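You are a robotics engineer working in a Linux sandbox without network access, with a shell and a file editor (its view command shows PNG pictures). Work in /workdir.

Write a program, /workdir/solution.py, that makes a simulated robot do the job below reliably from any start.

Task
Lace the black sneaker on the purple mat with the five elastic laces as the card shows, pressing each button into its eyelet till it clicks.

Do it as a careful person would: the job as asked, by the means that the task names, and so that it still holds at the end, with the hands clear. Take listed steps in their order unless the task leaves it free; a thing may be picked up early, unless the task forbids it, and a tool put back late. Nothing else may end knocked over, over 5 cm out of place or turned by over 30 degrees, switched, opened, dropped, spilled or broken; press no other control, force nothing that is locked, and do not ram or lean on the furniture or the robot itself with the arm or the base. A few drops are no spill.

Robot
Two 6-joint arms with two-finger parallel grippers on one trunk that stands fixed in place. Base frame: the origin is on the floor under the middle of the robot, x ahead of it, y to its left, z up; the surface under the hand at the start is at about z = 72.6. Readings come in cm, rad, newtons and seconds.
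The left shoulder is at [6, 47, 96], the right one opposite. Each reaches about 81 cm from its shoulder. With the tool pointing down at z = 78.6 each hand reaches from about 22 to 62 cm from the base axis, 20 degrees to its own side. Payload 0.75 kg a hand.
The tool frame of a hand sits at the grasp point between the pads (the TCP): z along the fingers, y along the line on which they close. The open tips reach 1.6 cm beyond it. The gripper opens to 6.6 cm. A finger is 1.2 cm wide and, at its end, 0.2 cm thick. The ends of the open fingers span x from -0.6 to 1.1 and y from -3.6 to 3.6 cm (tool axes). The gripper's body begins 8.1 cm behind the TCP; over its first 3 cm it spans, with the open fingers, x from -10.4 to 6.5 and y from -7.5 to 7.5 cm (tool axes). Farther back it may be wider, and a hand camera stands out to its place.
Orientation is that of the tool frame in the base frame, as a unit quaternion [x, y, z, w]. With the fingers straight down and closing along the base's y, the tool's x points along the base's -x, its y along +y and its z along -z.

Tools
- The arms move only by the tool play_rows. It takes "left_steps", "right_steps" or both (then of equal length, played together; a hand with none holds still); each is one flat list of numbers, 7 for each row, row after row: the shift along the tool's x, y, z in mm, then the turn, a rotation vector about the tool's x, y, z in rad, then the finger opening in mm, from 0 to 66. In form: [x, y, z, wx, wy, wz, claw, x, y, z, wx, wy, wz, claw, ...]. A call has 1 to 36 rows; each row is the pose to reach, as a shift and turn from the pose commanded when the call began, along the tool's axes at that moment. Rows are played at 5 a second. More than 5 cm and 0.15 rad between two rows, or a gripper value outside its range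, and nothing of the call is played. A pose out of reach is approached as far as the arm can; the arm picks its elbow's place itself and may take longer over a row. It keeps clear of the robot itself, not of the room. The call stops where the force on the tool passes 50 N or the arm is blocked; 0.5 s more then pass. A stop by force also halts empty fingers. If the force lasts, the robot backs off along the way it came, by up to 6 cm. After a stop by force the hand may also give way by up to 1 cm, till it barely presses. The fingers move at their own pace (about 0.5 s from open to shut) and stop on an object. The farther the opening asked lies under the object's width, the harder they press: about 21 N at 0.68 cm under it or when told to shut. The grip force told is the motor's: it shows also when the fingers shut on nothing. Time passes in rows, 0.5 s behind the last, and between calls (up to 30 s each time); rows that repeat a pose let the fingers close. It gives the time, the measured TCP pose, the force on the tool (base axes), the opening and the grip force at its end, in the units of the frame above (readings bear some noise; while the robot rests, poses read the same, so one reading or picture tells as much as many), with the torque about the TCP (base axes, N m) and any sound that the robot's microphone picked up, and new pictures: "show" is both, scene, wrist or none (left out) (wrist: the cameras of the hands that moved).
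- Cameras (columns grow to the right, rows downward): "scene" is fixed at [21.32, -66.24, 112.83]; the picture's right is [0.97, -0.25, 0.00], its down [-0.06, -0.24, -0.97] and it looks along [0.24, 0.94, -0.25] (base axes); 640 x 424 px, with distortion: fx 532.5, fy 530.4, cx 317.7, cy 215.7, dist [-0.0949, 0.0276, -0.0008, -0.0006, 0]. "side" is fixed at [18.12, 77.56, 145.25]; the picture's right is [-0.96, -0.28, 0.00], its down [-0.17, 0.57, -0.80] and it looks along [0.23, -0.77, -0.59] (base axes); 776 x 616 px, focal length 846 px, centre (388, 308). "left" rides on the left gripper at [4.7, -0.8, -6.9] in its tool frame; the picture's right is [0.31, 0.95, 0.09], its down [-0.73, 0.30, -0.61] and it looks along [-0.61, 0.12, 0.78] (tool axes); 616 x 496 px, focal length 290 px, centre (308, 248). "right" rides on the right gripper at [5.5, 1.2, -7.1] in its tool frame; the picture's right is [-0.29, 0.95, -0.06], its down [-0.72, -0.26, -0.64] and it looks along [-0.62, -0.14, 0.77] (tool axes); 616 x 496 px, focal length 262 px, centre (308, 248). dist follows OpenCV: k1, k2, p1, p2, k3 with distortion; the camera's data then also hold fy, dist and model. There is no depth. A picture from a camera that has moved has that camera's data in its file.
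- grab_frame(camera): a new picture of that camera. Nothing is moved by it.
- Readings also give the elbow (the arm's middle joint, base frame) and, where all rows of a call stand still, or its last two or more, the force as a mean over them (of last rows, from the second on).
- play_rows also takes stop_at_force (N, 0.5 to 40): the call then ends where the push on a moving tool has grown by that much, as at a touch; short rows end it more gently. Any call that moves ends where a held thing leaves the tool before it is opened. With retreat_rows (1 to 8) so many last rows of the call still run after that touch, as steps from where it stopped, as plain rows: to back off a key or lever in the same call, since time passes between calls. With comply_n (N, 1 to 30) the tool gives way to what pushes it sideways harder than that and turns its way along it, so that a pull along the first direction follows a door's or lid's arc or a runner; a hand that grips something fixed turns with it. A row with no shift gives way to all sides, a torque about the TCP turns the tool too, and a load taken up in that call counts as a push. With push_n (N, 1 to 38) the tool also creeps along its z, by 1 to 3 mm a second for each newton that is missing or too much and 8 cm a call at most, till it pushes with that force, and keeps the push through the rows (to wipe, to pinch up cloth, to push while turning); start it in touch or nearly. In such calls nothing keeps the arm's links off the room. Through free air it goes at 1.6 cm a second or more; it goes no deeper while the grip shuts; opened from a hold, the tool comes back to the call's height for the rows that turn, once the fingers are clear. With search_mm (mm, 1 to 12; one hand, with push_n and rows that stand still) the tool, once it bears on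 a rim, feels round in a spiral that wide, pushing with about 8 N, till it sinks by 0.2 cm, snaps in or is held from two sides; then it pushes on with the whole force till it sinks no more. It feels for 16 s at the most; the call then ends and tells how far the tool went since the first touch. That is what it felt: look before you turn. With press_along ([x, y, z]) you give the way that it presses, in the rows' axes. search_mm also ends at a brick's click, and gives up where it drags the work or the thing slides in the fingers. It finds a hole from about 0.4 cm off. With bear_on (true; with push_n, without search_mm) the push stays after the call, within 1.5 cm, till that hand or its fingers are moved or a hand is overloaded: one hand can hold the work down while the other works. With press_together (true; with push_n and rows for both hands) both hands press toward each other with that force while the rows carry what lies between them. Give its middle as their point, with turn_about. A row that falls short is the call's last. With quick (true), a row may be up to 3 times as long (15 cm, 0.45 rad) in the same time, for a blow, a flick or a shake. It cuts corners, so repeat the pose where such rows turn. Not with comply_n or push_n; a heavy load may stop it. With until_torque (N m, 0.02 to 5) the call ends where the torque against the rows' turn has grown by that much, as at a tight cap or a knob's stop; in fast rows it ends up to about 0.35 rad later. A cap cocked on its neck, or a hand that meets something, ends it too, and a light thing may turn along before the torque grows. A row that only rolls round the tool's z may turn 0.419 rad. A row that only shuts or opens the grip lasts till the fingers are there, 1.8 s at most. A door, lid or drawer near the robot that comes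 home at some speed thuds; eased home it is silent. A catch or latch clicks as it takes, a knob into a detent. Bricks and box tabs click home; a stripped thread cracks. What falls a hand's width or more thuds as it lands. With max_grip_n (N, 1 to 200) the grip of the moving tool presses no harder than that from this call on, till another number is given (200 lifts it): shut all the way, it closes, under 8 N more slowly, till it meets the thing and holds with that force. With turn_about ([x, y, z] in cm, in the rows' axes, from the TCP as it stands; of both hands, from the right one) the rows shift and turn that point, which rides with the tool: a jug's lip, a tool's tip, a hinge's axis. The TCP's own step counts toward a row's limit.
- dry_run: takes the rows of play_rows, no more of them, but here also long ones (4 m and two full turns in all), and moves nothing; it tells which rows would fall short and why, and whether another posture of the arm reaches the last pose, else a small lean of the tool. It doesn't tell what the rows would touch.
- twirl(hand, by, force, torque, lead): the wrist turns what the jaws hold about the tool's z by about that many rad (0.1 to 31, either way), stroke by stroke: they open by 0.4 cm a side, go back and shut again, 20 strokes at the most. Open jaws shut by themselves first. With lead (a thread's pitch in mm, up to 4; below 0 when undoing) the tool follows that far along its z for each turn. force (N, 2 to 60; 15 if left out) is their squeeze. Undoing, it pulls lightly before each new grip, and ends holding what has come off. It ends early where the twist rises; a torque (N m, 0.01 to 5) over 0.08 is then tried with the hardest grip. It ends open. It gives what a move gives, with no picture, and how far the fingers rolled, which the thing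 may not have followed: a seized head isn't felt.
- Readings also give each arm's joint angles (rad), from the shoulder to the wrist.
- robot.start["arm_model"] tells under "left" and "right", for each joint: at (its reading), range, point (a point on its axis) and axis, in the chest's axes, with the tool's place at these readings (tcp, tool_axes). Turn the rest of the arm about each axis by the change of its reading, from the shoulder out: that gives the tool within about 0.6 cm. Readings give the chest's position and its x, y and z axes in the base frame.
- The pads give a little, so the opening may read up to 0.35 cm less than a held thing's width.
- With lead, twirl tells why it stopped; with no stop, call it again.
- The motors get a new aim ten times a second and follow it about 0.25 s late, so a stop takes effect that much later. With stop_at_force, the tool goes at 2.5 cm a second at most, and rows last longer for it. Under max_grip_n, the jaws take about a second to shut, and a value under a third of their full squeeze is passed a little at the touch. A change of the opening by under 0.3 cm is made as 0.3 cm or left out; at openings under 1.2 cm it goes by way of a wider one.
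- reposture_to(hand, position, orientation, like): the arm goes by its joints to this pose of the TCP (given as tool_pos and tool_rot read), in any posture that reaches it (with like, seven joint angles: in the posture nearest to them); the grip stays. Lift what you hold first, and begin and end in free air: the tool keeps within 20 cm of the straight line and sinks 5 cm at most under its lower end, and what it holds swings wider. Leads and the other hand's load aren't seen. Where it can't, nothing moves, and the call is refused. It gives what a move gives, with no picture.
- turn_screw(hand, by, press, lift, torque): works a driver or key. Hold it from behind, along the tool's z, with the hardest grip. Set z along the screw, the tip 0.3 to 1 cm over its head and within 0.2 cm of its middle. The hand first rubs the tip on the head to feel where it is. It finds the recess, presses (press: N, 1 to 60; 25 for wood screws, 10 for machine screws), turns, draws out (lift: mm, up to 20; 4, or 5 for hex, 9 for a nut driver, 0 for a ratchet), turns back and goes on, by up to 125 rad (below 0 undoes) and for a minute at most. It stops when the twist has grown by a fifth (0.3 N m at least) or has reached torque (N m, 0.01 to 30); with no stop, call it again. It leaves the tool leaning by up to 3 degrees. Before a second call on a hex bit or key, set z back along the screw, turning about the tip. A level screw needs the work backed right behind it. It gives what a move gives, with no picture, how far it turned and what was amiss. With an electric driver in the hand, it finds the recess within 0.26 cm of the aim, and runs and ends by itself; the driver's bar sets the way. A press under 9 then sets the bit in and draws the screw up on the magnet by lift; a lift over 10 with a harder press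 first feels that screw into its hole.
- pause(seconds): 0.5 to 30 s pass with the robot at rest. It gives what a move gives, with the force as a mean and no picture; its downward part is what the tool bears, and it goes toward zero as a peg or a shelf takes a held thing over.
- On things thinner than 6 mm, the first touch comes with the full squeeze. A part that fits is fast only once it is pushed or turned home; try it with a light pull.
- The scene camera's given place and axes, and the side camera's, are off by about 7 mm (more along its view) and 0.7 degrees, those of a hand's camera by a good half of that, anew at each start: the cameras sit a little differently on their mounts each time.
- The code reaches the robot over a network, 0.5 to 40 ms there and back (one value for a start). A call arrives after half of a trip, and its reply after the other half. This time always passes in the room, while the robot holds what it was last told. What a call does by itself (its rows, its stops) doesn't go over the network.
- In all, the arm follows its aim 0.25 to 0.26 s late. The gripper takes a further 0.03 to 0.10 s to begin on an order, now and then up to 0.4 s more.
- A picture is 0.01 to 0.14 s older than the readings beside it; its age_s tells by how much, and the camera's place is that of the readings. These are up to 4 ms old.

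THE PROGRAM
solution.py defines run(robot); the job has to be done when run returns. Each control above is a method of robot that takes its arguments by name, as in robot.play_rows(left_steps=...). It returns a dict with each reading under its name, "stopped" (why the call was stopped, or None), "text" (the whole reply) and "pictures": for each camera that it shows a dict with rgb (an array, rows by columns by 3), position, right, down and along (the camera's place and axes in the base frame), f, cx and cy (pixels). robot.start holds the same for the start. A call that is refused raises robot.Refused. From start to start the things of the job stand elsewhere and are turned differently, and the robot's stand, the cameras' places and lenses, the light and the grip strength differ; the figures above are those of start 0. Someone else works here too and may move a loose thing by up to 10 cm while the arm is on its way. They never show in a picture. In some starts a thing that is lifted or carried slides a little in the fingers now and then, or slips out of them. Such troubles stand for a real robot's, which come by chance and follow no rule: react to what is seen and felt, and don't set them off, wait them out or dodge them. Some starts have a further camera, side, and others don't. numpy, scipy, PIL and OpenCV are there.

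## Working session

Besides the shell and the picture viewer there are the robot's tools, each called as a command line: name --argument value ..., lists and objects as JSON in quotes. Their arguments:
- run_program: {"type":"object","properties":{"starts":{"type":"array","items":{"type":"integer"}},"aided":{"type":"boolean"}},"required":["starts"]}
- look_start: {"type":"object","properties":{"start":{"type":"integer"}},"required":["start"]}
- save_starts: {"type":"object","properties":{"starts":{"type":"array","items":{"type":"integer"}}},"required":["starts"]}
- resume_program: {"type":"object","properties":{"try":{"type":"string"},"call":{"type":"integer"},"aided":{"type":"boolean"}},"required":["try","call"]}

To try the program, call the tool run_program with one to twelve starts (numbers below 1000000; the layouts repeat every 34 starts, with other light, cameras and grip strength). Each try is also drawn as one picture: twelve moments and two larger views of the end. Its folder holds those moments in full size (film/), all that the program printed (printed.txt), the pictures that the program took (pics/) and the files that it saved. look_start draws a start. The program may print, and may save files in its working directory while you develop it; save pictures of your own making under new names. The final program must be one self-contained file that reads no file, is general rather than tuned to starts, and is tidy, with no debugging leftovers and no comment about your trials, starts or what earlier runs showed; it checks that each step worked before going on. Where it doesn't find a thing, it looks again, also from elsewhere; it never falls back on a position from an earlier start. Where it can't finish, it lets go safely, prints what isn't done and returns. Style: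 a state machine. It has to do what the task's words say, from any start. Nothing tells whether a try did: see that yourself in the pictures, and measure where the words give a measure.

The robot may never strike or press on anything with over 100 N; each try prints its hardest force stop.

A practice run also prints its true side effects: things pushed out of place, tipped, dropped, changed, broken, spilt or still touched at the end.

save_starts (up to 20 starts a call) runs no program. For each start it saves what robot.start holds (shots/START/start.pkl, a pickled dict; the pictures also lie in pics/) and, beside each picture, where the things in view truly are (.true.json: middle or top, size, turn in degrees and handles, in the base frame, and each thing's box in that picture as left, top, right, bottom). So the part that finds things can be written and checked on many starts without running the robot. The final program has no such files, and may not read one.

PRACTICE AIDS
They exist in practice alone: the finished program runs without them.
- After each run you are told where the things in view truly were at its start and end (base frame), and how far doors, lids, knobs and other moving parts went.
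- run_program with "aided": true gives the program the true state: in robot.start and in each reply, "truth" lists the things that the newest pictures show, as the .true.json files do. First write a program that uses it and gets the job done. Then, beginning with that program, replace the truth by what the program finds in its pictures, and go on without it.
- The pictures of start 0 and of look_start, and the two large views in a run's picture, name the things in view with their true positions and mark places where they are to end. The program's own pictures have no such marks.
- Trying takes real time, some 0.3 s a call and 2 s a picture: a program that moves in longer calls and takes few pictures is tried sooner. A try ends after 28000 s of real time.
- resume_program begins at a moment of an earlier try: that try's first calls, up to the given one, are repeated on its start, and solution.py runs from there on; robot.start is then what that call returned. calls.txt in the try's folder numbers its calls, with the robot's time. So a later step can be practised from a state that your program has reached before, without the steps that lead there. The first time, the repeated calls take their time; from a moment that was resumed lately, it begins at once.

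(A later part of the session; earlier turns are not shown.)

```bash
cd /workdir && ls -la . src tools runs && cat src/10_geometry.py src/20_arm.py
```

```text
.:
total 44
drwxr-xr-x  9 agent agent 4096 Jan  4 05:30 .
drwxr-xr-x 22 root  root  4096 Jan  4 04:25 ..
drwxr-xr-x  2 agent agent 4096 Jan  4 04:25 pics
drwxr-xr-x  9 agent agent 4096 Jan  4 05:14 runs
drwxr-xr-x 36 agent agent 4096 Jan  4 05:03 shots
-rw-r--r--  1 agent agent 6369 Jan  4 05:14 solution.py
drwxr-xr-x  2 agent agent 4096 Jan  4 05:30 src
drwxr-xr-x  3 agent agent 4096 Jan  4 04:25 start0
drwxr-xr-x  2 agent agent 4096 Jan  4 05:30 tools
drwxr-xr-x  2 agent agent 4096 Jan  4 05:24 view

runs:
total 36
drwxr-xr-x 9 agent agent 4096 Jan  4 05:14 .
drwxr-xr-x 9 agent agent 4096 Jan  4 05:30 ..
drwxr-xr-x 4 agent agent 4096 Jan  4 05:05 003_start0
drwxr-xr-x 4 agent agent 4096 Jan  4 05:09 004_start0
drwxr-xr-x 4 agent agent 4096 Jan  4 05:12 005_start0
drwxr-xr-x 4 agent agent 4096 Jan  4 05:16 006_start11
drwxr-xr-x 4 agent agent 4096 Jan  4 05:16 006_start18
drwxr-xr-x 4 agent agent 4096 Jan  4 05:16 006_start4
drwxr-xr-x 4 agent agent 4096 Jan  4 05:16 006_start7

src:
total 36
drwxr-xr-x 2 agent agent  4096 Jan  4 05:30 .
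drwxr-xr-x 9 agent agent  4096 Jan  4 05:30 ..
-rw-r--r-- 1 agent agent  2282 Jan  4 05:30 10_geometry.py
-rw-r--r-- 1 agent agent 11152 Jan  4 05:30 20_arm.py
-rw-r--r-- 1 agent agent 11341 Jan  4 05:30 30_vision.py

tools:
total 80
drwxr-xr-x 2 agent agent 4096 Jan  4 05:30 .
drwxr-xr-x 9 agent agent 4096 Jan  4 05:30 ..
-rw-r--r-- 1 agent agent 4728 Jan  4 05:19 ba.py
-rw-r--r-- 1 agent agent 3175 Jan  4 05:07 base.py
-rw-r--r-- 1 agent agent  633 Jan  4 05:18 data.py
-rw-r--r-- 1 agent agent  882 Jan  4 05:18 det0.py
-rw-r--r-- 1 agent agent 1522 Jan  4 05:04 e1.py
-rw-r--r-- 1 agent agent 1004 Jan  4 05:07 e2.py
-rw-r--r-- 1 agent agent 1357 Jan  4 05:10 e3.py
-rw-r--r-- 1 agent agent 1952 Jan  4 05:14 e4.py
-rw-r--r-- 1 agent agent 4914 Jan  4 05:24 fing.py
-rw-r--r-- 1 agent agent 1242 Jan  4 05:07 kin.py
-rw-r--r-- 1 agent agent 1255 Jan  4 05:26 lag.py
-rw-r--r-- 1 agent agent  729 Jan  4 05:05 mont.py
-rw-r--r-- 1 agent agent 1231 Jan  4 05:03 overview.py
-rw-r--r-- 1 agent agent 1288 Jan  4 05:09 plot.py
-rw-r--r-- 1 agent agent 1615 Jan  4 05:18 rings.py
-rw-r--r-- 1 agent agent  796 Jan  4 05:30 t_cal.py
import itertools

import cv2
import numpy as np
from scipy.ndimage import map_coordinates
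from scipy.spatial.transform import Rotation

UP = np.array([0.0, 0.0, 1.0])


# ---------------------------------------------------------------- geometry (cm, rad)

def unit(v):
    v = np.asarray(v, float)
    return v / np.linalg.norm(v, axis=-1, keepdims=True)


def spin(vector):
    return Rotation.from_rotvec(vector).as_matrix()


def spin_of(matrix):
    return Rotation.from_matrix(matrix).as_rotvec()


def about_z(angle):
    c, s = np.cos(angle), np.sin(angle)
    return np.array([[c, -s, 0], [s, c, 0], [0, 0, 1.0]])


def about_y(angle):
    c, s = np.cos(angle), np.sin(angle)
    return np.array([[c, 0, s], [0, 1.0, 0], [-s, 0, c]])


def frame(axes=None, origin=(0, 0, 0)):
    pose = np.eye(4)
    if axes is not None:
        pose[:3, :3] = axes
    pose[:3, 3] = origin
    return pose


def axes_along(z, x_near=None):
    """Axes whose z is given and whose x lies as near as it can to x_near."""
    z = unit(z)
    x = np.eye(3)[np.argmin(abs(z))] if x_near is None else np.asarray(x_near, float)
    x = unit(x - z * (x @ z))
    return np.column_stack([x, np.cross(z, x), z])


def inverse(pose):
    return frame(pose[:3, :3].T, -pose[:3, :3].T @ pose[:3, 3])


def carry(pose, points):
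    return np.asarray(points, float) @ pose[:3, :3].T + pose[:3, 3]


def shifted(pose, shift):
    return frame(pose[:3, :3], pose[:3, 3] + shift)


def between(a, b, part):
    turn = spin(part * spin_of(a[:3, :3].T @ b[:3, :3]))
    return frame(a[:3, :3] @ turn, a[:3, 3] + part * (b[:3, 3] - a[:3, 3]))


def offset(a, b):
    """Shift and turn that lead from pose a to pose b, in the outer axes."""
    return np.r_[b[:3, 3] - a[:3, 3], spin_of(b[:3, :3] @ a[:3, :3].T)]


def angle_between(a, b):
    return np.arccos(np.clip(unit(a) @ unit(b), -1, 1))


def turn_onto(a, b):
    """The smallest turn that takes direction a to direction b."""
    axis = np.cross(unit(a), unit(b))
    return spin(axis / max(np.linalg.norm(axis), 1e-9) * angle_between(a, b))


def heading(azimuth, tilt):
    """A direction that leans by tilt from straight down, toward azimuth."""
    return np.array([np.sin(tilt) * np.cos(azimuth), np.sin(tilt) * np.sin(azimuth), -np.cos(tilt)])


# ---------------------------------------------------------------- the arms

UPPER_ARM, ELBOW_BEND, FOREARM, HAND = 30.585, 0.1960, 30.0, 19.97
JOINT_LOW = np.array([-3.0, -1.78, 0.10, -2.98, -1.78, -2.98])
JOINT_HIGH = np.array([3.0, 1.20, 3.05, 2.98, 2.14, 2.98])


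class Chain:
    """Kinematics of one arm. Its six joints are counted so that both arms turn the same way."""

    def __init__(self, shoulder, mirrored):
        self.shoulder = np.array(shoulder, float)
        self.signs = np.array([-1, 1, 1, -1, 1, -1]) if mirrored else np.ones(6)

    def from_reading(self, angles):
        return np.delete(np.array(angles, float), 2) * self.signs

    def to_reading(self, q):
        return [float(a) for a in np.insert(q * self.signs, 2, 0.0)]

    def forward(self, q):
        waist = about_z(q[0])
        fore = waist @ about_y(q[1] + q[2])
        wrist = self.shoulder + UPPER_ARM * (waist @ about_y(q[1] + ELBOW_BEND))[:, 2] + FOREARM * fore[:, 2]
        axes = fore @ about_z(q[3]) @ about_y(q[4]) @ about_z(q[5])
        return frame(axes, wrist + HAND * axes[:, 2])

    def jacobian(self, q):
        here = self.forward(q)
        return np.column_stack([offset(here, self.forward(q + 1e-5 * e)) / 1e-5 for e in np.eye(6)])

    def place_wrist(self, wrist):
        """The first three joints for a place of the wrist; None beyond reach."""
        w = wrist - self.shoulder
        cosine = (w @ w - UPPER_ARM ** 2 - FOREARM ** 2) / (2 * UPPER_ARM * FOREARM)
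        if abs(cosine) > 1:
            return None
        fold = np.arccos(cosine)
        lean = np.arctan2(np.hypot(w[0], w[1]), w[2]) - np.arctan2(FOREARM * np.sin(fold), UPPER_ARM + FOREARM * cosine)
        return np.array([np.arctan2(w[1], w[0]), lean - ELBOW_BEND, fold + ELBOW_BEND])

    def postures(self, pose):
        """The joint angles within their ranges that give this pose."""
        arm = self.place_wrist(pose[:3, 3] - HAND * pose[:3, 2])
        if arm is None:
            return []
        m = (about_z(arm[0]) @ about_y(arm[1] + arm[2])).T @ pose[:3, :3]
        found = []
        for s in (1, -1):
            q = np.r_[arm, np.arctan2(s * m[1, 2], s * m[0, 2]), s * np.arccos(np.clip(m[2, 2], -1, 1)),
                      np.arctan2(s * m[2, 1], -s * m[2, 0])]
            if np.all(q > JOINT_LOW) and np.all(q < JOINT_HIGH):
                found.append(q)
        return found

    def follow(self, q, pose, point=(0, 0, 0), stiff=0.3):
        """Joints near q that put a point of the tool where it is in pose, and its axes about so."""
        grip = frame(None, point)
        weight = np.array([1, 1, 1, 6, 6, 6.0])
        start = q
        for _ in range(8):
            here = self.forward(q)
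            jac = self.jacobian(q)
            jac[:3] += np.cross(jac[3:].T, here[:3, :3] @ np.asarray(point, float)).T
            a = np.vstack([weight[:, None] * jac, stiff * np.eye(6)])
            b = np.r_[weight * offset(here @ grip, pose @ grip), stiff * (start - q)]
            step = np.linalg.lstsq(a, b, rcond=None)[0]
            q = np.clip(q + step * min(1.0, 0.3 / max(abs(step).max(), 1e-9)), JOINT_LOW, JOINT_HIGH)
            if abs(step).max() < 2e-4:
                break
        return q


class Hand:
    """What is known of one arm: its readings, its last command, its camera and its load."""

    def __init__(self, name, start):
        self.name = name
        shoulder = np.array(start['chest position']) + start['arm_model'][name]['point'][1]
        self.chain = Chain(shoulder, name == 'left')
        self.read(start)
        self.command = self.pose
        self.opening = min(6.6, self.gap)
        self.lag_fix = np.zeros((2, 6))
        self.camera_fix = np.eye(4)
        self.view = None
        self.held = None

    def read(self, reply):
        name = self.name
        if name + '_tool_pos' in reply:
            self.pose = frame(Rotation.from_quat(reply[name + '_tool_rot']).as_matrix(), reply[name + '_tool_pos'])
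            self.q = self.chain.from_reading(reply[name + '_joint angles'])
            self.gap = reply[name + '_finger_gap']
            self.force = np.array(reply[name + '_contact_force'])

    def lag(self, q, way):
        """How far each joint rests behind its command; way is from -1 (it falls) to 1 (it rises)."""
        load = np.sin(q[1] + ELBOW_BEND) + 0.6 * np.sin(q[1] + q[2])
        middle = np.array([0, -0.005 - 0.03 * max(load - 1, -0.15), 0.001, 0, 0, 0])
        half = np.array([0.0027, 0.004 + 0.012 * load, 0.008, 0.005, 0.005, 0.004])
        return middle + way * half + (1 - way) / 2 * self.lag_fix[0] + (1 + way) / 2 * self.lag_fix[1]

    def commands(self, path):
        """The joint commands that make the arm go along path in spite of its friction."""
        steps = np.diff([self.q, *path], axis=0)
        ways = np.clip(steps / 0.002, -1, 1)
        return [q + self.lag(q, way) for q, way in zip(path, ways)], ways[-1]

    def learn_lag(self, before, goal, way):
        """After a free move, fit the lag to what the joints did."""
        miss = np.clip(goal - self.q, -0.012, 0.012)
        for j in np.nonzero(abs(way) == 1)[0]:
            side = int(way[j] > 0)
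            stuck = (self.q[j] - before[j]) * way[j] < 0.001
            self.lag_fix[side, j] += (0.8 if stuck else 0.5) * miss[j]
            self.lag_fix[1 - side, j] += (0.0 if stuck else 0.25) * miss[j]
        self.lag_fix = np.clip(self.lag_fix, -0.025, 0.025)


class Blocked(Exception):
    """A move did not end as planned."""


class Rig:
    """Both arms, moved along paths of joint angles."""

    def __init__(self, robot):
        self.robot = robot
        self.left, self.right = Hand('left', robot.start), Hand('right', robot.start)
        self.hands = (self.left, self.right)
        self.take(robot.start)

    def take(self, reply):
        for hand in self.hands:
            hand.read(reply)
            picture = (reply.get('pictures') or {}).get(hand.name)
            if picture is not None:
                hand.view = View(picture, hand)
        return reply

    def look(self, hand):
        self.take(self.robot.grab_frame(camera=hand.name))
        return hand.view

    def play(self, poses, **options):
        """One call: commanded poses, row by row, for each hand in poses."""
        for hand, rows in poses.items():
            back = inverse(hand.command)
            steps = [np.r_[10 * (back @ p)[:3, 3], spin_of((back @ p)[:3, :3]), 10 * hand.opening] for p in rows]
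            options[hand.name + '_steps'] = [float(x) for x in np.concatenate(steps)]
        reply = self.take(self.robot.play_rows(**options))
        for hand, rows in poses.items():
            hand.command = rows[-1]
        return reply

    def move(self, paths, rest=1, look=False):
        """Take the hands along their paths, which are equally long."""
        before = {hand: hand.q for hand in paths}
        rows, ways = {}, {}
        for hand, path in paths.items():
            commands, ways[hand] = hand.commands(path)
            rows[hand] = [hand.command] + [hand.chain.forward(q) for q in commands]
        fine = {hand: [] for hand in paths}
        for k in range(len(next(iter(paths.values())))):
            gaps = np.array([offset(r[k], r[k + 1]) for r in rows.values()])
            parts = 1 + int(max(np.linalg.norm(gaps[:, :3], axis=1).max() / 4.5, np.linalg.norm(gaps[:, 3:], axis=1).max() / 0.14))
            for hand, r in rows.items():
                fine[hand] += [between(r[k], r[k + 1], (i + 1) / parts) for i in range(parts)]
        for r in fine.values():
            r += [r[-1]] * rest
        count = len(next(iter(fine.values())))
        for first in range(0, count, 36):
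            show = 'wrist' if look and first + 36 >= count else 'none'
            reply = self.play({hand: r[first:first + 36] for hand, r in fine.items()}, show=show)
            if reply['stopped']:
                raise Blocked(reply['stopped'])
        for hand, path in paths.items():
            hand.learn_lag(before[hand], path[-1], ways[hand])
        return reply

    def line(self, hand, poses, pace=2.0, point=(0, 0, 0), q=None):
        """Joints along straight lines through poses, pace cm a row."""
        q = hand.q if q is None else q
        here, path = hand.chain.forward(q), []
        for pose in poses:
            gap = offset(here, pose)
            count = 1 + int(max(np.linalg.norm(gap[:3]) / pace, np.linalg.norm(gap[3:]) / 0.1))
            for k in range(count):
                q = hand.chain.follow(q, between(here, pose, (k + 1) / count), point)
                path.append(q)
            here = pose
        return path

    def go(self, hand, *poses, pace=2.0, **options):
        return self.move({hand: self.line(hand, poses, pace)}, **options)

    def swing(self, hand, goal, **options):
        """Go to a posture by the joints, with the tool point on a straight line."""
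        return self.move({hand: swing_path(hand.chain, hand.q, goal)}, **options)

    def nudge(self, hand, shift, point=(0, 0, 0), turn=(0, 0, 0), look=True):
        """A small exact shift of a point of the tool, mostly by the joints that stick least."""
        jac = hand.chain.jacobian(hand.q)
        jac[:3] += np.cross(jac[3:].T, hand.pose[:3, :3] @ np.asarray(point, float)).T
        weight = np.array([1, 1, 1, 3, 3, 3.0])
        a = np.vstack([weight[:, None] * jac, np.diag([2, 6, 3, 1, 1, 1.0])])
        step = np.linalg.lstsq(a, np.r_[weight * np.r_[shift, turn], np.zeros(6)], rcond=None)[0]
        count = 1 + int(np.linalg.norm(shift) / 0.6)
        return self.move({hand: [hand.q + step * (k + 1) / count for k in range(count)]}, rest=0, look=look)

    def grip(self, hand, opening, look=False, rows=2):
        hand.opening = opening
        return self.play({hand: [hand.command] * rows}, show='wrist' if look else 'none')

    def anchor(self, hand, q):
        """Go to a posture in free air by an absolute command, which makes the command known again."""
        pose = hand.chain.forward(q)
        self.take(self.robot.reposture_to(hand=hand.name, position=[float(x) for x in pose[:3, 3]],
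                                          orientation=[float(x) for x in Rotation.from_matrix(pose[:3, :3]).as_quat()],
                                          like=hand.chain.to_reading(q)))
        hand.command = pose


def swing_path(chain, start, goal, count=None):
    """Joints that turn the wrist evenly from start to goal while the tool point goes straight."""
    a, b = chain.forward(start)[:3, 3], chain.forward(goal)[:3, 3]
    count = count or 1 + int(max(np.linalg.norm(b - a) / 2.5, abs(goal - start)[3:].sum() / 0.16))
    path = []
    for part in np.arange(1, count + 1) / count:
        q = start + part * (goal - start)
        for _ in range(4):
            miss = a + part * (b - a) - chain.forward(q)[:3, 3]
            jac = chain.jacobian(q)[:3, :5] * [1, 1, 1, 0.3, 0.3]
            q[:5] += [1, 1, 1, 0.3, 0.3] * (jac.T @ np.linalg.solve(jac @ jac.T + 2 * np.eye(3), miss))
            q = np.clip(q, JOINT_LOW, JOINT_HIGH)
        path.append(q)
    return path
```

```bash
cd /workdir && cat src/30_vision.py && cat tools/rings.py && cat tools/data.py tools/plot.py tools/t_cal.py
```

```text
# ---------------------------------------------------------------- shapes

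def turned(profile, count=24):
    """Points of a body that is round about z, from (radius, height) pairs."""
    a = np.linspace(0, 2 * np.pi, count, endpoint=False)
    return np.array([[r * np.cos(t), r * np.sin(t), z] for r, z in profile for t in a])


def finger_corners(gap, side, length):
    """The wedge at a finger's end, in the tool frame."""
    return np.array([[x, side * (gap / 2 + y), TIP_Z - back] for back in (0, length)
                     for x in (-0.08 - 0.36 * back, 0.91 + 0.20 * back) for y in (0.097 * back, 0.16 + 0.44 * back)])


TIP_X, TIP_Z = 0.415, 1.48

# A button's frame sits in the middle of its head; z points along the stud.
HEAD_RADIUS, HEAD_HALF, STUD = 0.55, 0.6, 0.7
HEAD = turned([(0.36, -0.60), (0.49, -0.545), (0.55, -0.41), (0.55, 0.6)], 32)

# Middles and outward axes of the eyelets' faces: the left row from the toe up, then the right row.
# The shoe's frame has x toward the heel and z up.
EYELETS = np.array([[-5.447, 2.115, 1.998], [-3.605, 2.312, 2.538], [-1.673, 2.427, 3.146], [0.160, 2.479, 3.701],
                    [2.157, 2.587, 4.135], [-5.411, -1.896, 1.979], [-3.475, -2.086, 2.544], [-1.692, -2.200, 3.077],
                    [0.133, -2.250, 3.585], [2.127, -2.314, 4.024]])
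EYELET_AXES = unit([[-0.180, 0.136, 0.974], [-0.176, 0.192, 0.965], [-0.153, 0.296, 0.943], [-0.128, 0.445, 0.886],
                    [-0.110, 0.553, 0.826], [-0.157, -0.175, 0.972], [-0.147, -0.258, 0.955], [-0.118, -0.376, 0.919],
                    [-0.086, -0.553, 0.828], [-0.104, -0.645, 0.757]])
HOLE_RADIUS, RING_RADIUS = 0.265, 0.5
SPAN = {'white': 4.15, 'orange': 5.1, 'blue': 5.45}

# Mixes of red, green and blue in which a button is brighter than whatever lies around it.
TINTS = {'blue': [-1.0, 0.7, 0.3], 'orange': [1.0, -1.2, -0.2]}


# ---------------------------------------------------------------- pictures

class View:
    """A hand camera's picture, placed by the arm's readings."""

    def __init__(self, picture, hand):
        self.rgb = picture['rgb']
        self.f, self.centre = picture['f'], np.array([picture['cx'], picture['cy']])
        self.tool, self.gap = hand.pose, hand.gap
        axes = Rotation.from_matrix(np.column_stack([picture['right'], picture['down'], picture['along']])).as_matrix()
        self.pose = hand.pose @ hand.camera_fix @ inverse(hand.pose) @ frame(axes, picture['position'])
        self.eye = self.pose[:3, 3]
        self.layers = {}

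    def layer(self, name):
        if name not in self.layers:
            rgb = self.rgb.astype(np.float32)
            if name in TINTS:
                image = rgb @ np.float32(TINTS[name])
            else:
                image = {'white': rgb.min(axis=2), 'dark': -rgb.max(axis=2), 'hole': -rgb.mean(axis=2)}[name]
            self.layers[name] = cv2.GaussianBlur(image, (0, 0), 0.7)
        return self.layers[name]

    def depth(self, points):
        return (np.asarray(points) - self.eye) @ self.pose[:3, 2]

    def project(self, points):
        p = (np.asarray(points) - self.eye) @ self.pose[:3, :3]
        return p[..., :2] / np.maximum(p[..., 2:], 0.5) * self.f + self.centre

    def ray(self, uv):
        uv = (np.asarray(uv, float) - self.centre) / self.f
        return unit(np.concatenate([uv, np.ones_like(uv[..., :1])], axis=-1) @ self.pose[:3, :3].T)

    def at_height(self, uv, z):
        ray = self.ray(uv)
        return self.eye + ray * ((z - self.eye[2]) / np.minimum(ray[..., 2], -0.05))[..., None]

    def sample(self, name, uv):
        return map_coordinates(self.layer(name), [uv[..., 1], uv[..., 0]], order=1, mode='nearest')

    def inside(self, points, margin=3):
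        uv = self.project(points)
        size = np.array(self.rgb.shape[1::-1])
        return (self.depth(points) > 2) & np.all((uv > margin) & (uv < size - 1 - margin), axis=-1)

    def clear(self, points, margin=0.06):
        """Which points are in the picture and not behind the hand's own fingers."""
        back = inverse(self.tool)
        eye, ends = carry(back, self.eye), carry(back, points)
        seen = self.inside(points)
        for side in (-1, 1):
            walls = np.array([[0, 0, 1], [1, 0, 0.20], [-1, 0, 0.36], [0, -side, -0.097], [0, side, 0.44]])
            limits = walls @ [0, side * self.gap / 2, TIP_Z] + np.array([0, 0.91, 0.08, 0, 0.16]) + margin
            rate = (ends - eye) @ walls.T
            part = (limits - walls @ eye) / np.where(abs(rate) < 1e-9, 1e-9, rate)
            enter = np.where(rate < 0, part, 0).max(axis=-1)
            leave = np.where(rate >= 0, part, 1).min(axis=-1)
            seen &= enter >= np.minimum(leave, 1)
        return seen

    def outline(self, points, spacing=2.5):
        """Points along the outline of a convex body, and the outward directions there in the picture."""
        uv = self.project(points)
        hull = cv2.convexHull(uv.astype(np.float32), returnPoints=False).ravel()
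        hull = np.r_[hull, hull[0]]
        edges = np.diff(uv[hull], axis=0)
        run = np.r_[0, np.cumsum(np.linalg.norm(edges, axis=1) + 1e-9)]
        count = int(np.clip(run[-1] / spacing, 12, 160))
        at = (np.arange(count) + 0.5) / count * run[-1]
        k = np.searchsorted(run, at) - 1
        part = ((at - run[k]) / np.diff(run)[k])[:, None]
        depth = self.depth(points)[:, None]
        part = part * depth[hull[k]] / (part * depth[hull[k]] + (1 - part) * depth[hull[k + 1]])
        rim = points[hull[k]] + part * (points[hull[k + 1]] - points[hull[k]])
        normals = unit(edges[k][:, ::-1] * [1, -1] + 1e-9)
        return rim, normals * np.sign(((self.project(rim) - uv.mean(axis=0)) * normals).sum(axis=1))[:, None]

    def edges(self, name, uv, normals, reach):
        """Along each normal, where the layer falls most steeply, and by how much."""
        along = np.arange(-reach - 1, reach + 1.01, 0.25)
        values = self.sample(name, uv[:, None] + along[:, None] * normals[:, None])
        fall = values[:, :-8] - values[:, 8:]
        best = fall.argmax(axis=1)
        k = np.clip(best, 1, fall.shape[1] - 2)
        a, b, c = (fall[np.arange(len(uv)), k + i] for i in (-1, 0, 1))
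        place = along[k + 4] + 0.125 * np.clip((a - c) / np.minimum(a - 2 * b + c, -1e-6), -1, 1)
        return place, np.where(best == k, b, 0.0)


class Fit:
    """A pose fitted to outlines, with its information matrix and how well each part was seen."""

    def __init__(self, pose, information, support, counts):
        self.pose, self.information, self.support, self.counts = pose, information, support, counts

    def spread(self, point, across=None):
        """Standard deviation of a point of the body, leaving out the direction across."""
        jac = np.hstack([np.eye(3), np.cross(np.eye(3), np.asarray(point, float)).T])
        if across is not None:
            jac = (np.eye(3) - np.outer(across, across)) @ jac
        return np.sqrt(np.trace(jac @ np.linalg.solve(self.information, jac.T)))


def fit_outlines(parts, guess, sigma, reaches, expected=None, mask=None):
    """Move a rigid body till its outlines lie on the edges in the pictures.

    parts: (view, layer, points of a convex part in the body's frame); sigma: how far the body may
    lie from expected, along and about its own axes; mask(view, points): which points can be seen.
    """
    pose, expected = guess, guess if expected is None else expected
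    prior = np.diag(1 / np.asarray(sigma, float) ** 2)
    for reach in reaches:
        information, support, counts = prior.copy(), [], []
        error = inverse(pose) @ expected
        pull = prior @ np.r_[error[:3, 3], spin_of(error[:3, :3])]
        for view, layer, points in parts:
            rim, normals = view.outline(carry(pose, points))
            seen = view.clear(rim) if mask is None else mask(view, rim)
            rim, normals = rim[seen], normals[seen]
            counts.append(len(rim))
            if len(rim) < 4:
                support.append(0.0)
                continue
            uv = view.project(rim)
            place, fall = view.edges(layer, uv, normals, reach)
            good = fall > max(4.0, 0.25 * np.percentile(fall, 75))
            weight = good / (1 + (place / (0.3 * reach)) ** 2) / 0.6 ** 2
            support.append(float(np.mean(good & (abs(place) < 1.0))))
            slope = np.column_stack([((view.project(rim + 0.01 * axis) - uv) * normals).sum(axis=1) / 0.01
                                     for axis in pose[:3, :3].T])
            jac = np.hstack([slope, np.cross(carry(inverse(pose), rim), slope)])
            information += (jac.T * weight) @ jac
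            pull += (jac.T * weight) @ place
        step = np.linalg.solve(information, pull)
        pose = pose @ frame(spin(step[3:]), step[:3])
    return Fit(pose, information, np.array(support), np.array(counts))


def best_shift(parts, pose, shifts, width=2.0, mask=None):
    """Of these shifts of a body, the one that lays its outlines best on edges."""
    total, count = np.zeros(len(shifts)), 0
    for view, layer, points in parts:
        rim, normals = view.outline(carry(pose, points), 4.0)
        moved = rim + shifts[:, None]
        uv = view.project(moved)
        fall = view.sample(layer, uv - width * normals) - view.sample(layer, uv + width * normals)
        seen = view.clear(moved) if mask is None else mask(view, moved)
        total += (np.tanh(fall / 40) * seen).sum(axis=1)
        count += len(rim)
    k = int(total.argmax())
    return shifted(pose, shifts[k]), total[k] / max(count, 1)


def shift_grid(ray, across, along, step, layers):
    """Shifts on a grid: by up to across sideways to ray, by up to along in its direction."""
    side = np.arange(-across, across + 1e-6, step)
    return np.array(list(itertools.product(side, side, np.linspace(-along, along, layers)))) @ axes_along(ray).T


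def find_camera_fix(views):
    """From pictures of the fingers at several openings: how the camera truly sits on the hand."""
    parts = []
    for view in views:
        view.pose = inverse(view.tool) @ view.pose
        view.eye, view.tool = view.pose[:3, 3], np.eye(4)
    eye = views[0].eye
    for view in views:
        parts += [(view, 'dark', finger_corners(view.gap, side, 3.2) - eye) for side in (-1, 1)]
    start = frame(None, eye)
    ray = unit([TIP_X, 0, TIP_Z] - eye)
    pose = start

    def near_tip(view, points):
        return view.inside(points) & (points[..., 2] - pose[2, 3] + eye[2] > TIP_Z - 2.4)

    for across, along, step, layers, width in ((1.3, 1.8, 0.13, 10, 3.0), (0.2, 0.3, 0.05, 5, 1.5)):
        total = []
        shifts = shift_grid(ray, across, along, step, layers)
        for view, layer, points in parts:
            rim, normals = view.outline(carry(pose, points), 3.0)
            keep = near_tip(view, rim)
            uv = view.project(rim[keep] + shifts[:, None])
            fall = view.sample(layer, uv - width * normals[keep]) - view.sample(layer, uv + width * normals[keep])
            total.append(np.tanh(fall / 25).mean(axis=1))
        pose = shifted(pose, shifts[np.argmax(np.sum(total, axis=0))])
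    fit = fit_outlines(parts, pose, [0.6] * 3 + [0.007] * 3, (4, 3, 2, 2, 2), start, near_tip)
    return inverse(fit.pose @ inverse(start)), fit.support.mean()


import numpy as np, cv2
def find_rings(rgb):
    """Dark discs inside a bright rim: rows of (u, v, long radius, short radius, angle, levels)."""
    grey = cv2.resize(rgb.min(axis=2), None, fx=2, fy=2, interpolation=cv2.INTER_CUBIC)
    grey = cv2.GaussianBlur(grey, (0, 0), 0.8)
    seen = []
    for level in np.unique(np.geomspace(24, 235, 26).astype(int)):
        contours, tree = cv2.findContours((grey > level).astype(np.uint8), cv2.RETR_CCOMP, cv2.CHAIN_APPROX_NONE)
        for k, c in enumerate(contours):
            if tree[0][k][3] < 0 or not 8 <= len(c) <= 220:
                continue
            m = cv2.moments(c)
            if m['m00'] < 6:
                continue
            val, vec = np.linalg.eigh(np.array([[m['mu20'], m['mu11']], [m['mu11'], m['mu02']]]) / m['m00'])
            b, a = 2 * np.sqrt(np.maximum(val, 1e-6))
            if b < 0.25 * a or m['m00'] < 0.96 * np.pi * a * b:
                continue
            seen.append((m['m10'] / m['m00'] / 2 - 0.25, m['m01'] / m['m00'] / 2 - 0.25, a / 2 - 0.2, b / 2 - 0.2,
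                         np.arctan2(vec[1, 1], vec[0, 1]), level))
    groups = []
    for s in seen:
        for g in groups:
            if abs(g[-1][0] - s[0]) + abs(g[-1][1] - s[1]) < 1.0 + 0.3 * s[2]:
                g.append(s)
                break
        else:
            groups.append([s])
    out = []
    for g in groups:
        if len(g) >= 3:
            lv = np.array([s[5] for s in g], float)
            mid = g[int(np.argmin(abs(lv - (lv[0] + lv[-1]) / 2)))]
            out.append([*mid[:5], len(g)])
    return np.array(out).reshape(-1, 6)
import pickle, json, glob, numpy as np
from scipy.spatial.transform import Rotation as Rot
def truth_of(s):
    th={}
    for f in glob.glob(f'/workdir/shots/{s}/pics/*.true.json'):
        for t in json.load(open(f))['things']: th[(t['name'],tuple(t['centre']))]=t
    return list(th.values())
def shoe_of(s):
    t=[t for t in truth_of(s) if 'sneaker' in t['name']]
    if not t: return None
    t=t[0]; return Rot.from_euler('z',t['yaw']+180,degrees=True).as_matrix(), np.array(t['centre'])
def start_of(s): return pickle.load(open(f'/workdir/shots/{s}/start.pkl','rb'))
def camR(p): return np.c_[p['right'],p['down'],p['along']]
import numpy as np, cv2
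COL=[(200,0,0),(0,130,0),(0,0,220),(200,120,0),(150,0,150),(0,150,150),(0,0,0)]
def panel(series,title='',w=600,h=300,line=True):
    im=np.full((h,w,3),255,np.uint8)
    X=np.concatenate([np.asarray(s[0],float) for s in series]);Y=np.concatenate([np.asarray(s[1],float) for s in series])
    x0,x1,y0,y1=np.nanmin(X),np.nanmax(X)+1e-9,np.nanmin(Y),np.nanmax(Y)+1e-9
    f=lambda x,y:(int(50+(x-x0)/(x1-x0)*(w-60)),int(h-20-(y-y0)/(y1-y0)*(h-40)))
    for t in np.linspace(0,1,5):
        y=y0+t*(y1-y0);x=x0+t*(x1-x0)
        cv2.line(im,f(x0,y),f(x1,y),(225,225,225));cv2.putText(im,f'{y:.3g}',(0,f(x0,y)[1]),0,0.4,(0,0,0));cv2.putText(im,f'{x:.3g}',(f(x,y0)[0]-15,h-4),0,0.4,(0,0,0))
    for k,(x,y) in enumerate(series):
        P=[f(a,b) for a,b in zip(x,y) if np.isfinite(a+b)]
        for i,p in enumerate(P):
            cv2.circle(im,p,2,COL[k%7],-1)
            if i and line: cv2.line(im,P[i-1],p,COL[k%7])
    cv2.putText(im,title,(60,14),0,0.5,(0,0,0)); return im
def grid(ims,cols,out):
    h=max(i.shape[0] for i in ims);w=max(i.shape[1] for i in ims)
    M=np.zeros((h*((len(ims)+cols-1)//cols),w*cols,3),np.uint8)
    for i,im in enumerate(ims): M[i//cols*h:i//cols*h+im.shape[0],i%cols*w:i%cols*w+im.shape[1]]=im
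    cv2.imwrite(out,M[...,::-1])
import sys,time; sys.path.insert(0,'tools')
from data import *
exec(''.join(open(f).read() for f in sorted(glob.glob('src/[123]*.py'))))
np.set_printoptions(precision=3,suppress=True,linewidth=170)
X=pickle.load(open('view/camx.pkl','rb'))
for s in (7,11,4,18):
    st=start_of(s)
    for h in ('left','right'):
        H=Hand(h,st); reps=[r for t,r,c in pickle.load(open(f'runs/006_start{s}/log.pkl','rb')) if t=='cal' and h in r['pictures']]
        for pick in ((0,3),(1,2,4),(0,)):
            vs=[]
            for k in pick: H.read(reps[k]); vs.append(View(reps[k]['pictures'][h],H))
            t=time.time(); F,sup=find_camera_fix(vs); tip=carry(inverse(F),[TIP_X,0,TIP_Z])-[TIP_X,0,TIP_Z]
            print(s,h,pick,tip,np.degrees(spin_of(F[:3,:3])),round(sup,2),round(time.time()-t,1))
```

```bash
cd /workdir && cat tools/ba.py && cat solution.py | head -150 && ls runs/005_start0 runs/005_start0/pics | head -60
```

```text
import sys,time; sys.path.insert(0,'tools')
from data import *; import cv2
from scipy.optimize import least_squares
from scipy.sparse import lil_matrix
np.set_printoptions(precision=3,suppress=True,linewidth=170)
V=pickle.load(open('view/V.pkl','rb'))
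E=np.array([[x,y,z] for y in (2.9,-1.2) for x,z in zip((-5.1,-3.4,-1.7,0.1,1.9),(1.6,2.5,3.3,4.0,4.6))])
def dark(v):
    g=v['pic']['rgb'].astype(float); out=[]
    ref=np.percentile(g.max(2),80)
    for d in v['d']:
        a=np.linspace(0,6.28,16,endpoint=False); r=3*d[2]+2
        u=np.clip(d[0]+r*np.cos(a),0,615).astype(int); w=np.clip(d[1]+r*np.sin(a),0,495).astype(int)
        out.append((g[w,u].max(1)<0.4*ref).mean()>0.4 and d[5]>=5)
    return v['d'][np.array(out,bool)]
def proj(v,X,x=None):
    x=v['x'] if x is None else x
    R=Rot.from_rotvec(x[3:]).as_matrix()@v['R0']; P=(X-v['p0']-x[:3])@R; p=v['pic']
    return P[:,:2]/P[:,2:]*p['f']+[p['cx'],p['cy']],P[:,2]
for v in V:
    S,c=shoe_of(v['s']); v['R0']=S.T@camR(v['pic']); v['p0']=S.T@(v['pic']['position']-c); v['x']=np.zeros(6); v['dd']=dark(v)
def match(v,E,tol):
    D=v['dd']; uv,z=proj(v,E,np.zeros(6)); best=None
    if len(D)<5: return None
    k=v['pic']['f']/z
    for i in range(10):
        for d in D:
            sh=d[:2]-uv[i]
            if np.linalg.norm(sh)>2.5*k[i]: continue
            U=uv+sh; x=np.zeros(6)
            for it in range(3):
                dist=np.linalg.norm(U[:,None]-D[None,:,:2],axis=2); j=dist.argmin(1); ok=dist.min(1)<k*(0.7 if it<2 else tol)
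                if ok.sum()<4: break
                if it==2:
                    sc=ok.sum()-0.3*((dist.min(1)/k/tol)[ok]**2).sum()-0.1*np.linalg.norm(sh)/k[i]
                    if best is None or sc>best[0]: best=(sc,np.nonzero(ok)[0],j[ok],x)
                    break
                f=lambda x:np.r_[(proj(v,E[ok],x)[0]-D[j[ok],:2]).ravel(),x[:3]/0.7,x[3:]/0.04]
                for _ in range(2):
                    r=f(x);J=np.array([(f(x+1e-5*e)-r)/1e-5 for e in np.eye(6)]).T; x=x-np.linalg.lstsq(J,r,rcond=None)[0]
                U=proj(v,E,x)[0]
    return best
for rnd,(tol,need) in enumerate(((0.6,10),(0.25,7),(0.12,6))):
    use=[]
    for v in V:
        m=match(v,E,tol)
        if m and len(m[1])>=need and len(set(m[2]))==len(m[2]): v['i'],v['j'],v['x']=m[1:]; use.append(v)
    def res(a):
        X=a[:30].reshape(10,3); r=[]
        for n,v in enumerate(use):
            x=a[30+6*n:36+6*n]; r+=[(proj(v,X[v['i']],x)[0]-v['dd'][v['j'],:2]).ravel()/0.2,x[:3]/0.6,x[3:]/0.03]
        return np.concatenate(r)
    a=np.r_[E.ravel(),np.concatenate([v['x'] for v in use])]
    sp=lil_matrix((len(res(a)),len(a)));o=0
    for n,v in enumerate(use):
        m=2*len(v['i'])+6; sp[o:o+m,:30]=1; sp[o:o+m,30+6*n:36+6*n]=1;o+=m
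    for it in range(8):
        from scipy.optimize._numdiff import approx_derivative
        r=res(a);J=approx_derivative(res,a,method='2-point',sparsity=sp,abs_step=1e-6).toarray(); w=1/np.sqrt(1+(r/2)**2)
        a=a-np.linalg.solve((J.T*w**2)@J,(J.T*w**2)@r)
    E=a[:30].reshape(10,3)
    for n,v in enumerate(use): v['x']=a[30+6*n:36+6*n]
    e=np.concatenate([np.linalg.norm(proj(v,E[v['i']])[0]-v['dd'][v['j'],:2],axis=1) for v in use])
    print(rnd,len(use),'median px',np.median(e),'90%',np.percentile(e,90)); 
print(E); print('row widths',np.linalg.norm(E[:5]-E[5:],axis=1),'pitch',np.linalg.norm(np.diff(E[:5],axis=0),axis=1),np.linalg.norm(np.diff(E[5:],axis=0),axis=1))
pickle.dump((E,use),open('view/BA.pkl','wb'))
for s in (7,11,4,18):
    for h in ('left','right'):
        X=np.array([v['x'] for v in use if v['s']==s and v['h']==h]); print(s,h,len(X),X[:,:3].mean(0),X[:,:3].std(0),np.degrees(X[:,3:].mean(0)),np.degrees(X[:,3:].std(0)))
# axes from disc ellipses
def ell(v,c,n,r):
    n=n/np.linalg.norm(n); a=np.cross(n,[1,0,0.]);a/=np.linalg.norm(a);b=np.cross(n,a)
    U=proj(v,np.array([c+r*a,c-r*a,c+r*b,c-r*b]))[0]; M=np.c_[U[0]-U[1],U[2]-U[3]]/2; return M@M.T
def sq(C):
    w,u=np.linalg.eigh(C); return (u*np.sqrt(w))@u.T
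N=[]
for i in range(10):
    obs=[(v,v['dd'][v['j'][list(v['i']).index(i)]]) for v in use if i in v['i'] and v['tag']!='start']
    def f(a):
        r=[]
        for v,d in obs:
            u=np.array([[np.cos(d[4]),-np.sin(d[4])],[np.sin(d[4]),np.cos(d[4])]]); S=(u*d[2:4])@u.T
            r.append((sq(ell(v,E[i],np.array([a[0],a[1],1]),a[2]))+a[3]*np.eye(2)-S).ravel())
        return np.concatenate(r)
    o=least_squares(f,[-0.4,0.6 if i<5 else -0.6,0.26,0],loss='soft_l1',f_scale=0.15); n=np.r_[o.x[:2],1]; n/=np.linalg.norm(n); N.append(n)
    print(i,len(obs),n,'tilt',np.degrees(np.arccos(n[2])).round(1),'r',o.x[2:],np.median(abs(o.fun)).round(3))
pickle.dump((E,np.array(N),use),open('view/BA.pkl','wb'))
import numpy as np
from scipy.spatial.transform import Rotation as Rot
SHOULDER = {'left': np.array([6., 47, 96]), 'right': np.array([6., -47, 96])}
UPPER, BEND, FORE, HAND = np.hypot(5.955, 30), np.arctan2(5.955, 30), 30.0, 19.97
def Rz(a):
    c, s = np.cos(a), np.sin(a); return np.array([[c, -s, 0], [s, c, 0], [0, 0, 1.]])
def Ry(a):
    c, s = np.cos(a), np.sin(a); return np.array([[c, 0, s], [0, 1., 0], [-s, 0, c]])
def fk(h, q):
    A = Rz(q[0]); F = A@Ry(q[1]+q[2])
    w = SHOULDER[h] + UPPER*(A@Ry(q[1]+BEND))[:, 2] + FORE*F[:, 2]
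    R = F@Rz(q[3])@Ry(q[4])@Rz(q[5])
    return w + HAND*R[:, 2], R
def ik(h, p, R):
    w = p - HAND*R[:, 2] - SHOULDER[h]
    d = np.linalg.norm(w)
    c = (d*d-UPPER**2-FORE**2)/(2*UPPER*FORE)
    if abs(c) > 1: return None
    e = np.arccos(c); q0 = np.arctan2(w[1], w[0])
    q1 = np.arctan2(np.hypot(w[0], w[1]), w[2]) - np.arctan2(FORE*np.sin(e), UPPER+FORE*c) - BEND
    q2 = e+BEND
    M = (Rz(q0)@Ry(q1+q2)).T@R
    return np.array([q0, q1, q2, np.arctan2(M[1, 2], M[0, 2]), np.arccos(np.clip(M[2, 2], -1, 1)), np.arctan2(M[2, 1], -M[2, 0])])
def jq(h, rep):
    q = np.delete(np.array(rep[h+'_joint angles'], float), 2)
    return q*np.array([-1, 1, 1, -1, 1, -1]) if h == 'left' else q
import pickle, time
import numpy as np
from scipy.spatial.transform import Rotation as Rot

DOWN = np.array([[-1., 0, 0], [0, 1, 0], [0, 0, -1]])
def rz(d): return Rot.from_euler('z', d, degrees=True).as_matrix()
def ry(d): return Rot.from_euler('y', d, degrees=True).as_matrix()
def rx(d): return Rot.from_euler('x', d, degrees=True).as_matrix()

class Ex:
    def __init__(s, robot):
        s.r = robot; s.last = robot.start; s.log = []
        s.cmd = {h: s.pose(h) for h in ('left', 'right')}
        s.gap = {h: min(66, 10*s.last[h+'_finger_gap']) for h in ('left', 'right')}
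        s.keep('start', robot.start)
    def keep(s, tag, rep):
        s.last = {**s.last, **rep}
        s.log.append((tag, rep, {h: (p.copy(), R.copy()) for h, (p, R) in s.cmd.items()}))
    def save(s):
        pickle.dump(s.log, open('log.pkl', 'wb'))
    def pose(s, h):
        return np.array(s.last[h+'_tool_pos'], float), Rot.from_quat(s.last[h+'_tool_rot']).as_matrix()
    def rows(s, h, p, R, gap, n):
        p0, R0 = s.cmd[h]
        d = R0.T @ (p-p0)*10; w = Rot.from_matrix(R0.T@R).as_rotvec()
        return [[*(d*k/n), *(w*k/n), gap] for k in range(1, n+1)]
    def need(s, h, p, R, step):
        p0, R0 = s.cmd[h]
        return int(max(1, np.ceil(np.linalg.norm(p-p0)/step), np.ceil(Rot.from_matrix(R0.T@R).magnitude()/0.12)))
    def go(s, tag='', step=2.5, hold=1, show='none', **kw):
        tg = {h: kw.pop(h) for h in ('left', 'right') if h in kw}
        full = {}
        for h, t in tg.items():
            p = np.array(t[0], float) if t[0] is not None else s.cmd[h][0]
            R = t[1] if len(t) > 1 and t[1] is not None else s.cmd[h][1]
            g = t[2] if len(t) > 2 else s.gap[h]
            full[h] = (p, R, g)
        n = min(36-hold, max(s.need(h, p, R, step) for h, (p, R, g) in full.items()))
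        args = {}
        for h, (p, R, g) in full.items():
            rows = s.rows(h, p, R, g, n); rows += [rows[-1]]*hold
            args[h+'_steps'] = [float(x) for r in rows for x in r]
        rep = s.r.play_rows(show=show, **args, **kw)
        for h, (p, R, g) in full.items(): s.cmd[h] = (p, R); s.gap[h] = g
        s.keep(tag, rep)
        for h in full:
            p, R = s.pose(h)
            print(f"[{len(s.log)-1}] {tag} t={rep['time_s']} {h} pos {p} err {(p-s.cmd[h][0]).round(2)} rerr {np.degrees(Rot.from_matrix(R@s.cmd[h][1].T).as_rotvec()).round(1)} F {rep[h+'_contact_force']} gap {rep[h+'_finger_gap']} g {rep[h+'_grip_force']} stop {rep['stopped']}")
        return rep
    def things(s, name, rep=None):
        t = (rep or s.last)['truth']
        if isinstance(t, dict): t = t['things']
        return [x for x in t if name in x['name']]
    def at(s, tag, h, p, R, gap=None, n=3, show='none', **kw):
        gap = s.gap[h] if gap is None else gap
        p = np.array(p, float)
        off = s.cmd[h][0]-s.pose(h)[0]
        s.go(tag, **{h: (p+off*0, R, gap)}, **kw)
        for i in range(n):
            err = p-s.pose(h)[0]
            if np.linalg.norm(err) < 0.08: break
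            s.go(tag+'+', **{h: (s.cmd[h][0]+err, R, gap)}, hold=0)
        if show != 'none': s.go(tag+'pic', **{h: (None,)}, hold=0, show=show)
def aim(z, x):
    z = np.array(z, float); z /= np.linalg.norm(z); x = np.array(x, float); x = x-z*(x@z); x /= np.linalg.norm(x)
    return np.c_[x, np.cross(z, x), z]
def run(robot):
    e = Ex(robot)
    t = e.things('sneaker')[0]
    S = rz(t['yaw']+180); c = np.array(t['centre'])
    try:
        e.go('park', left=([33, 30, 100], DOWN, 66), right=([33, -30, 100], DOWN, 66))
        for h, s in (('left', 1), ('right', -1)):
            for k, (pos, z, x) in enumerate([
                ((1, 3*s, 13), (0.3, -0.5*s, -0.8), (-1, 0, 0)),
                ((2, 2*s, 9), (0.3, -0.5*s, -0.8), (-1, 0, 0)),
                ((3, 3*s, 7.5), (0.3, -0.5*s, -0.8), (-1, 0, 0)),
                ((-1, 3*s, 6), (0.3, -0.5*s, -0.8), (-1, 0, 0)),
                ((-1, 3*s, 6.5), (0.3, -0.5*s, -0.8), (-1, -s, 0)),
                ((1, 3.5*s, 6.5), (0.3, -0.5*s, -0.8), (-0.2, -s, 0)),
                ((2, 2*s, 8.5), (0.3, -0.5*s, -0.8), (-0.2, -s, 0)),
                ((2, 1*s, 8.5), (0.3, -0.8*s, -0.5), (0, -s, 1)),
                ((3, 4*s, 7), (0.2, -0.9*s, -0.35), (0, -s, 1)),
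                ((0, 3*s, 7), (0.3, -0.5*s, -0.8), (-1, 0, 0)),
                ((1, 2*s, 8), (0.3, -0.5*s, -0.8), (-0.3, s, 0)),
                ((1, 0*s, 7.5), (0.3, -0.6*s, -0.7), (0, s, 0)),
                ((1, 3*s, 13), (0.3, -0.5*s, -0.8), (-1, 0, 0)),
                ]):
                p = c+S@np.array(pos, float); R = S@aim(z, x)
                q = ik(h, p, R)
                if q is None or q[2] < 0.35: print('skip', h, k); continue
                e.go(f'v{k}', **{h: (p+[0, 0, 1], R, 66)}, show='wrist', hold=2)
            e.go('park', **{h: ([33, 30*s, 100], DOWN, 66)})
        for h, s in (('left', 1), ('right', -1)):
            e.go('cal', **{h: ([40, -25 if s < 0 else 24, 90], DOWN, 66)}, show='wrist')
            for g in (50, 35, 22, 12, 0):
                e.go('cal', **{h: (None, None, g)}, show='wrist', hold=2)
    finally:
        e.save()
runs/005_start0:
calls.txt
film
film.png
log.pkl
pics
printed.txt
solution.py

runs/005_start0/pics:
000_left.json
000_left.png
000_right.json
000_right.png
000_scene.json
000_scene.png
000_side.json
000_side.png
008_left.json
008_left.png
009_left.json
009_left.png
011_left.json
011_left.png
012_left.json
012_left.png
013_left.json
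013_left.png
014_left.json
014_left.png
015_left.json
015_left.png
017_left.json
017_left.png
018_left.json
018_left.png
019_left.json
019_left.png
021_side.json
021_side.png
022_scene.json
022_scene.png
023_left.json
023_left.png
024_left.json
024_left.png
026_side.json
026_side.png
027_left.json
027_left.png
027_right.json
027_right.png
027_scene.json
027_scene.png
028_left.json
028_left.png
028_right.json
028_right.png
028_scene.json
028_scene.png
```

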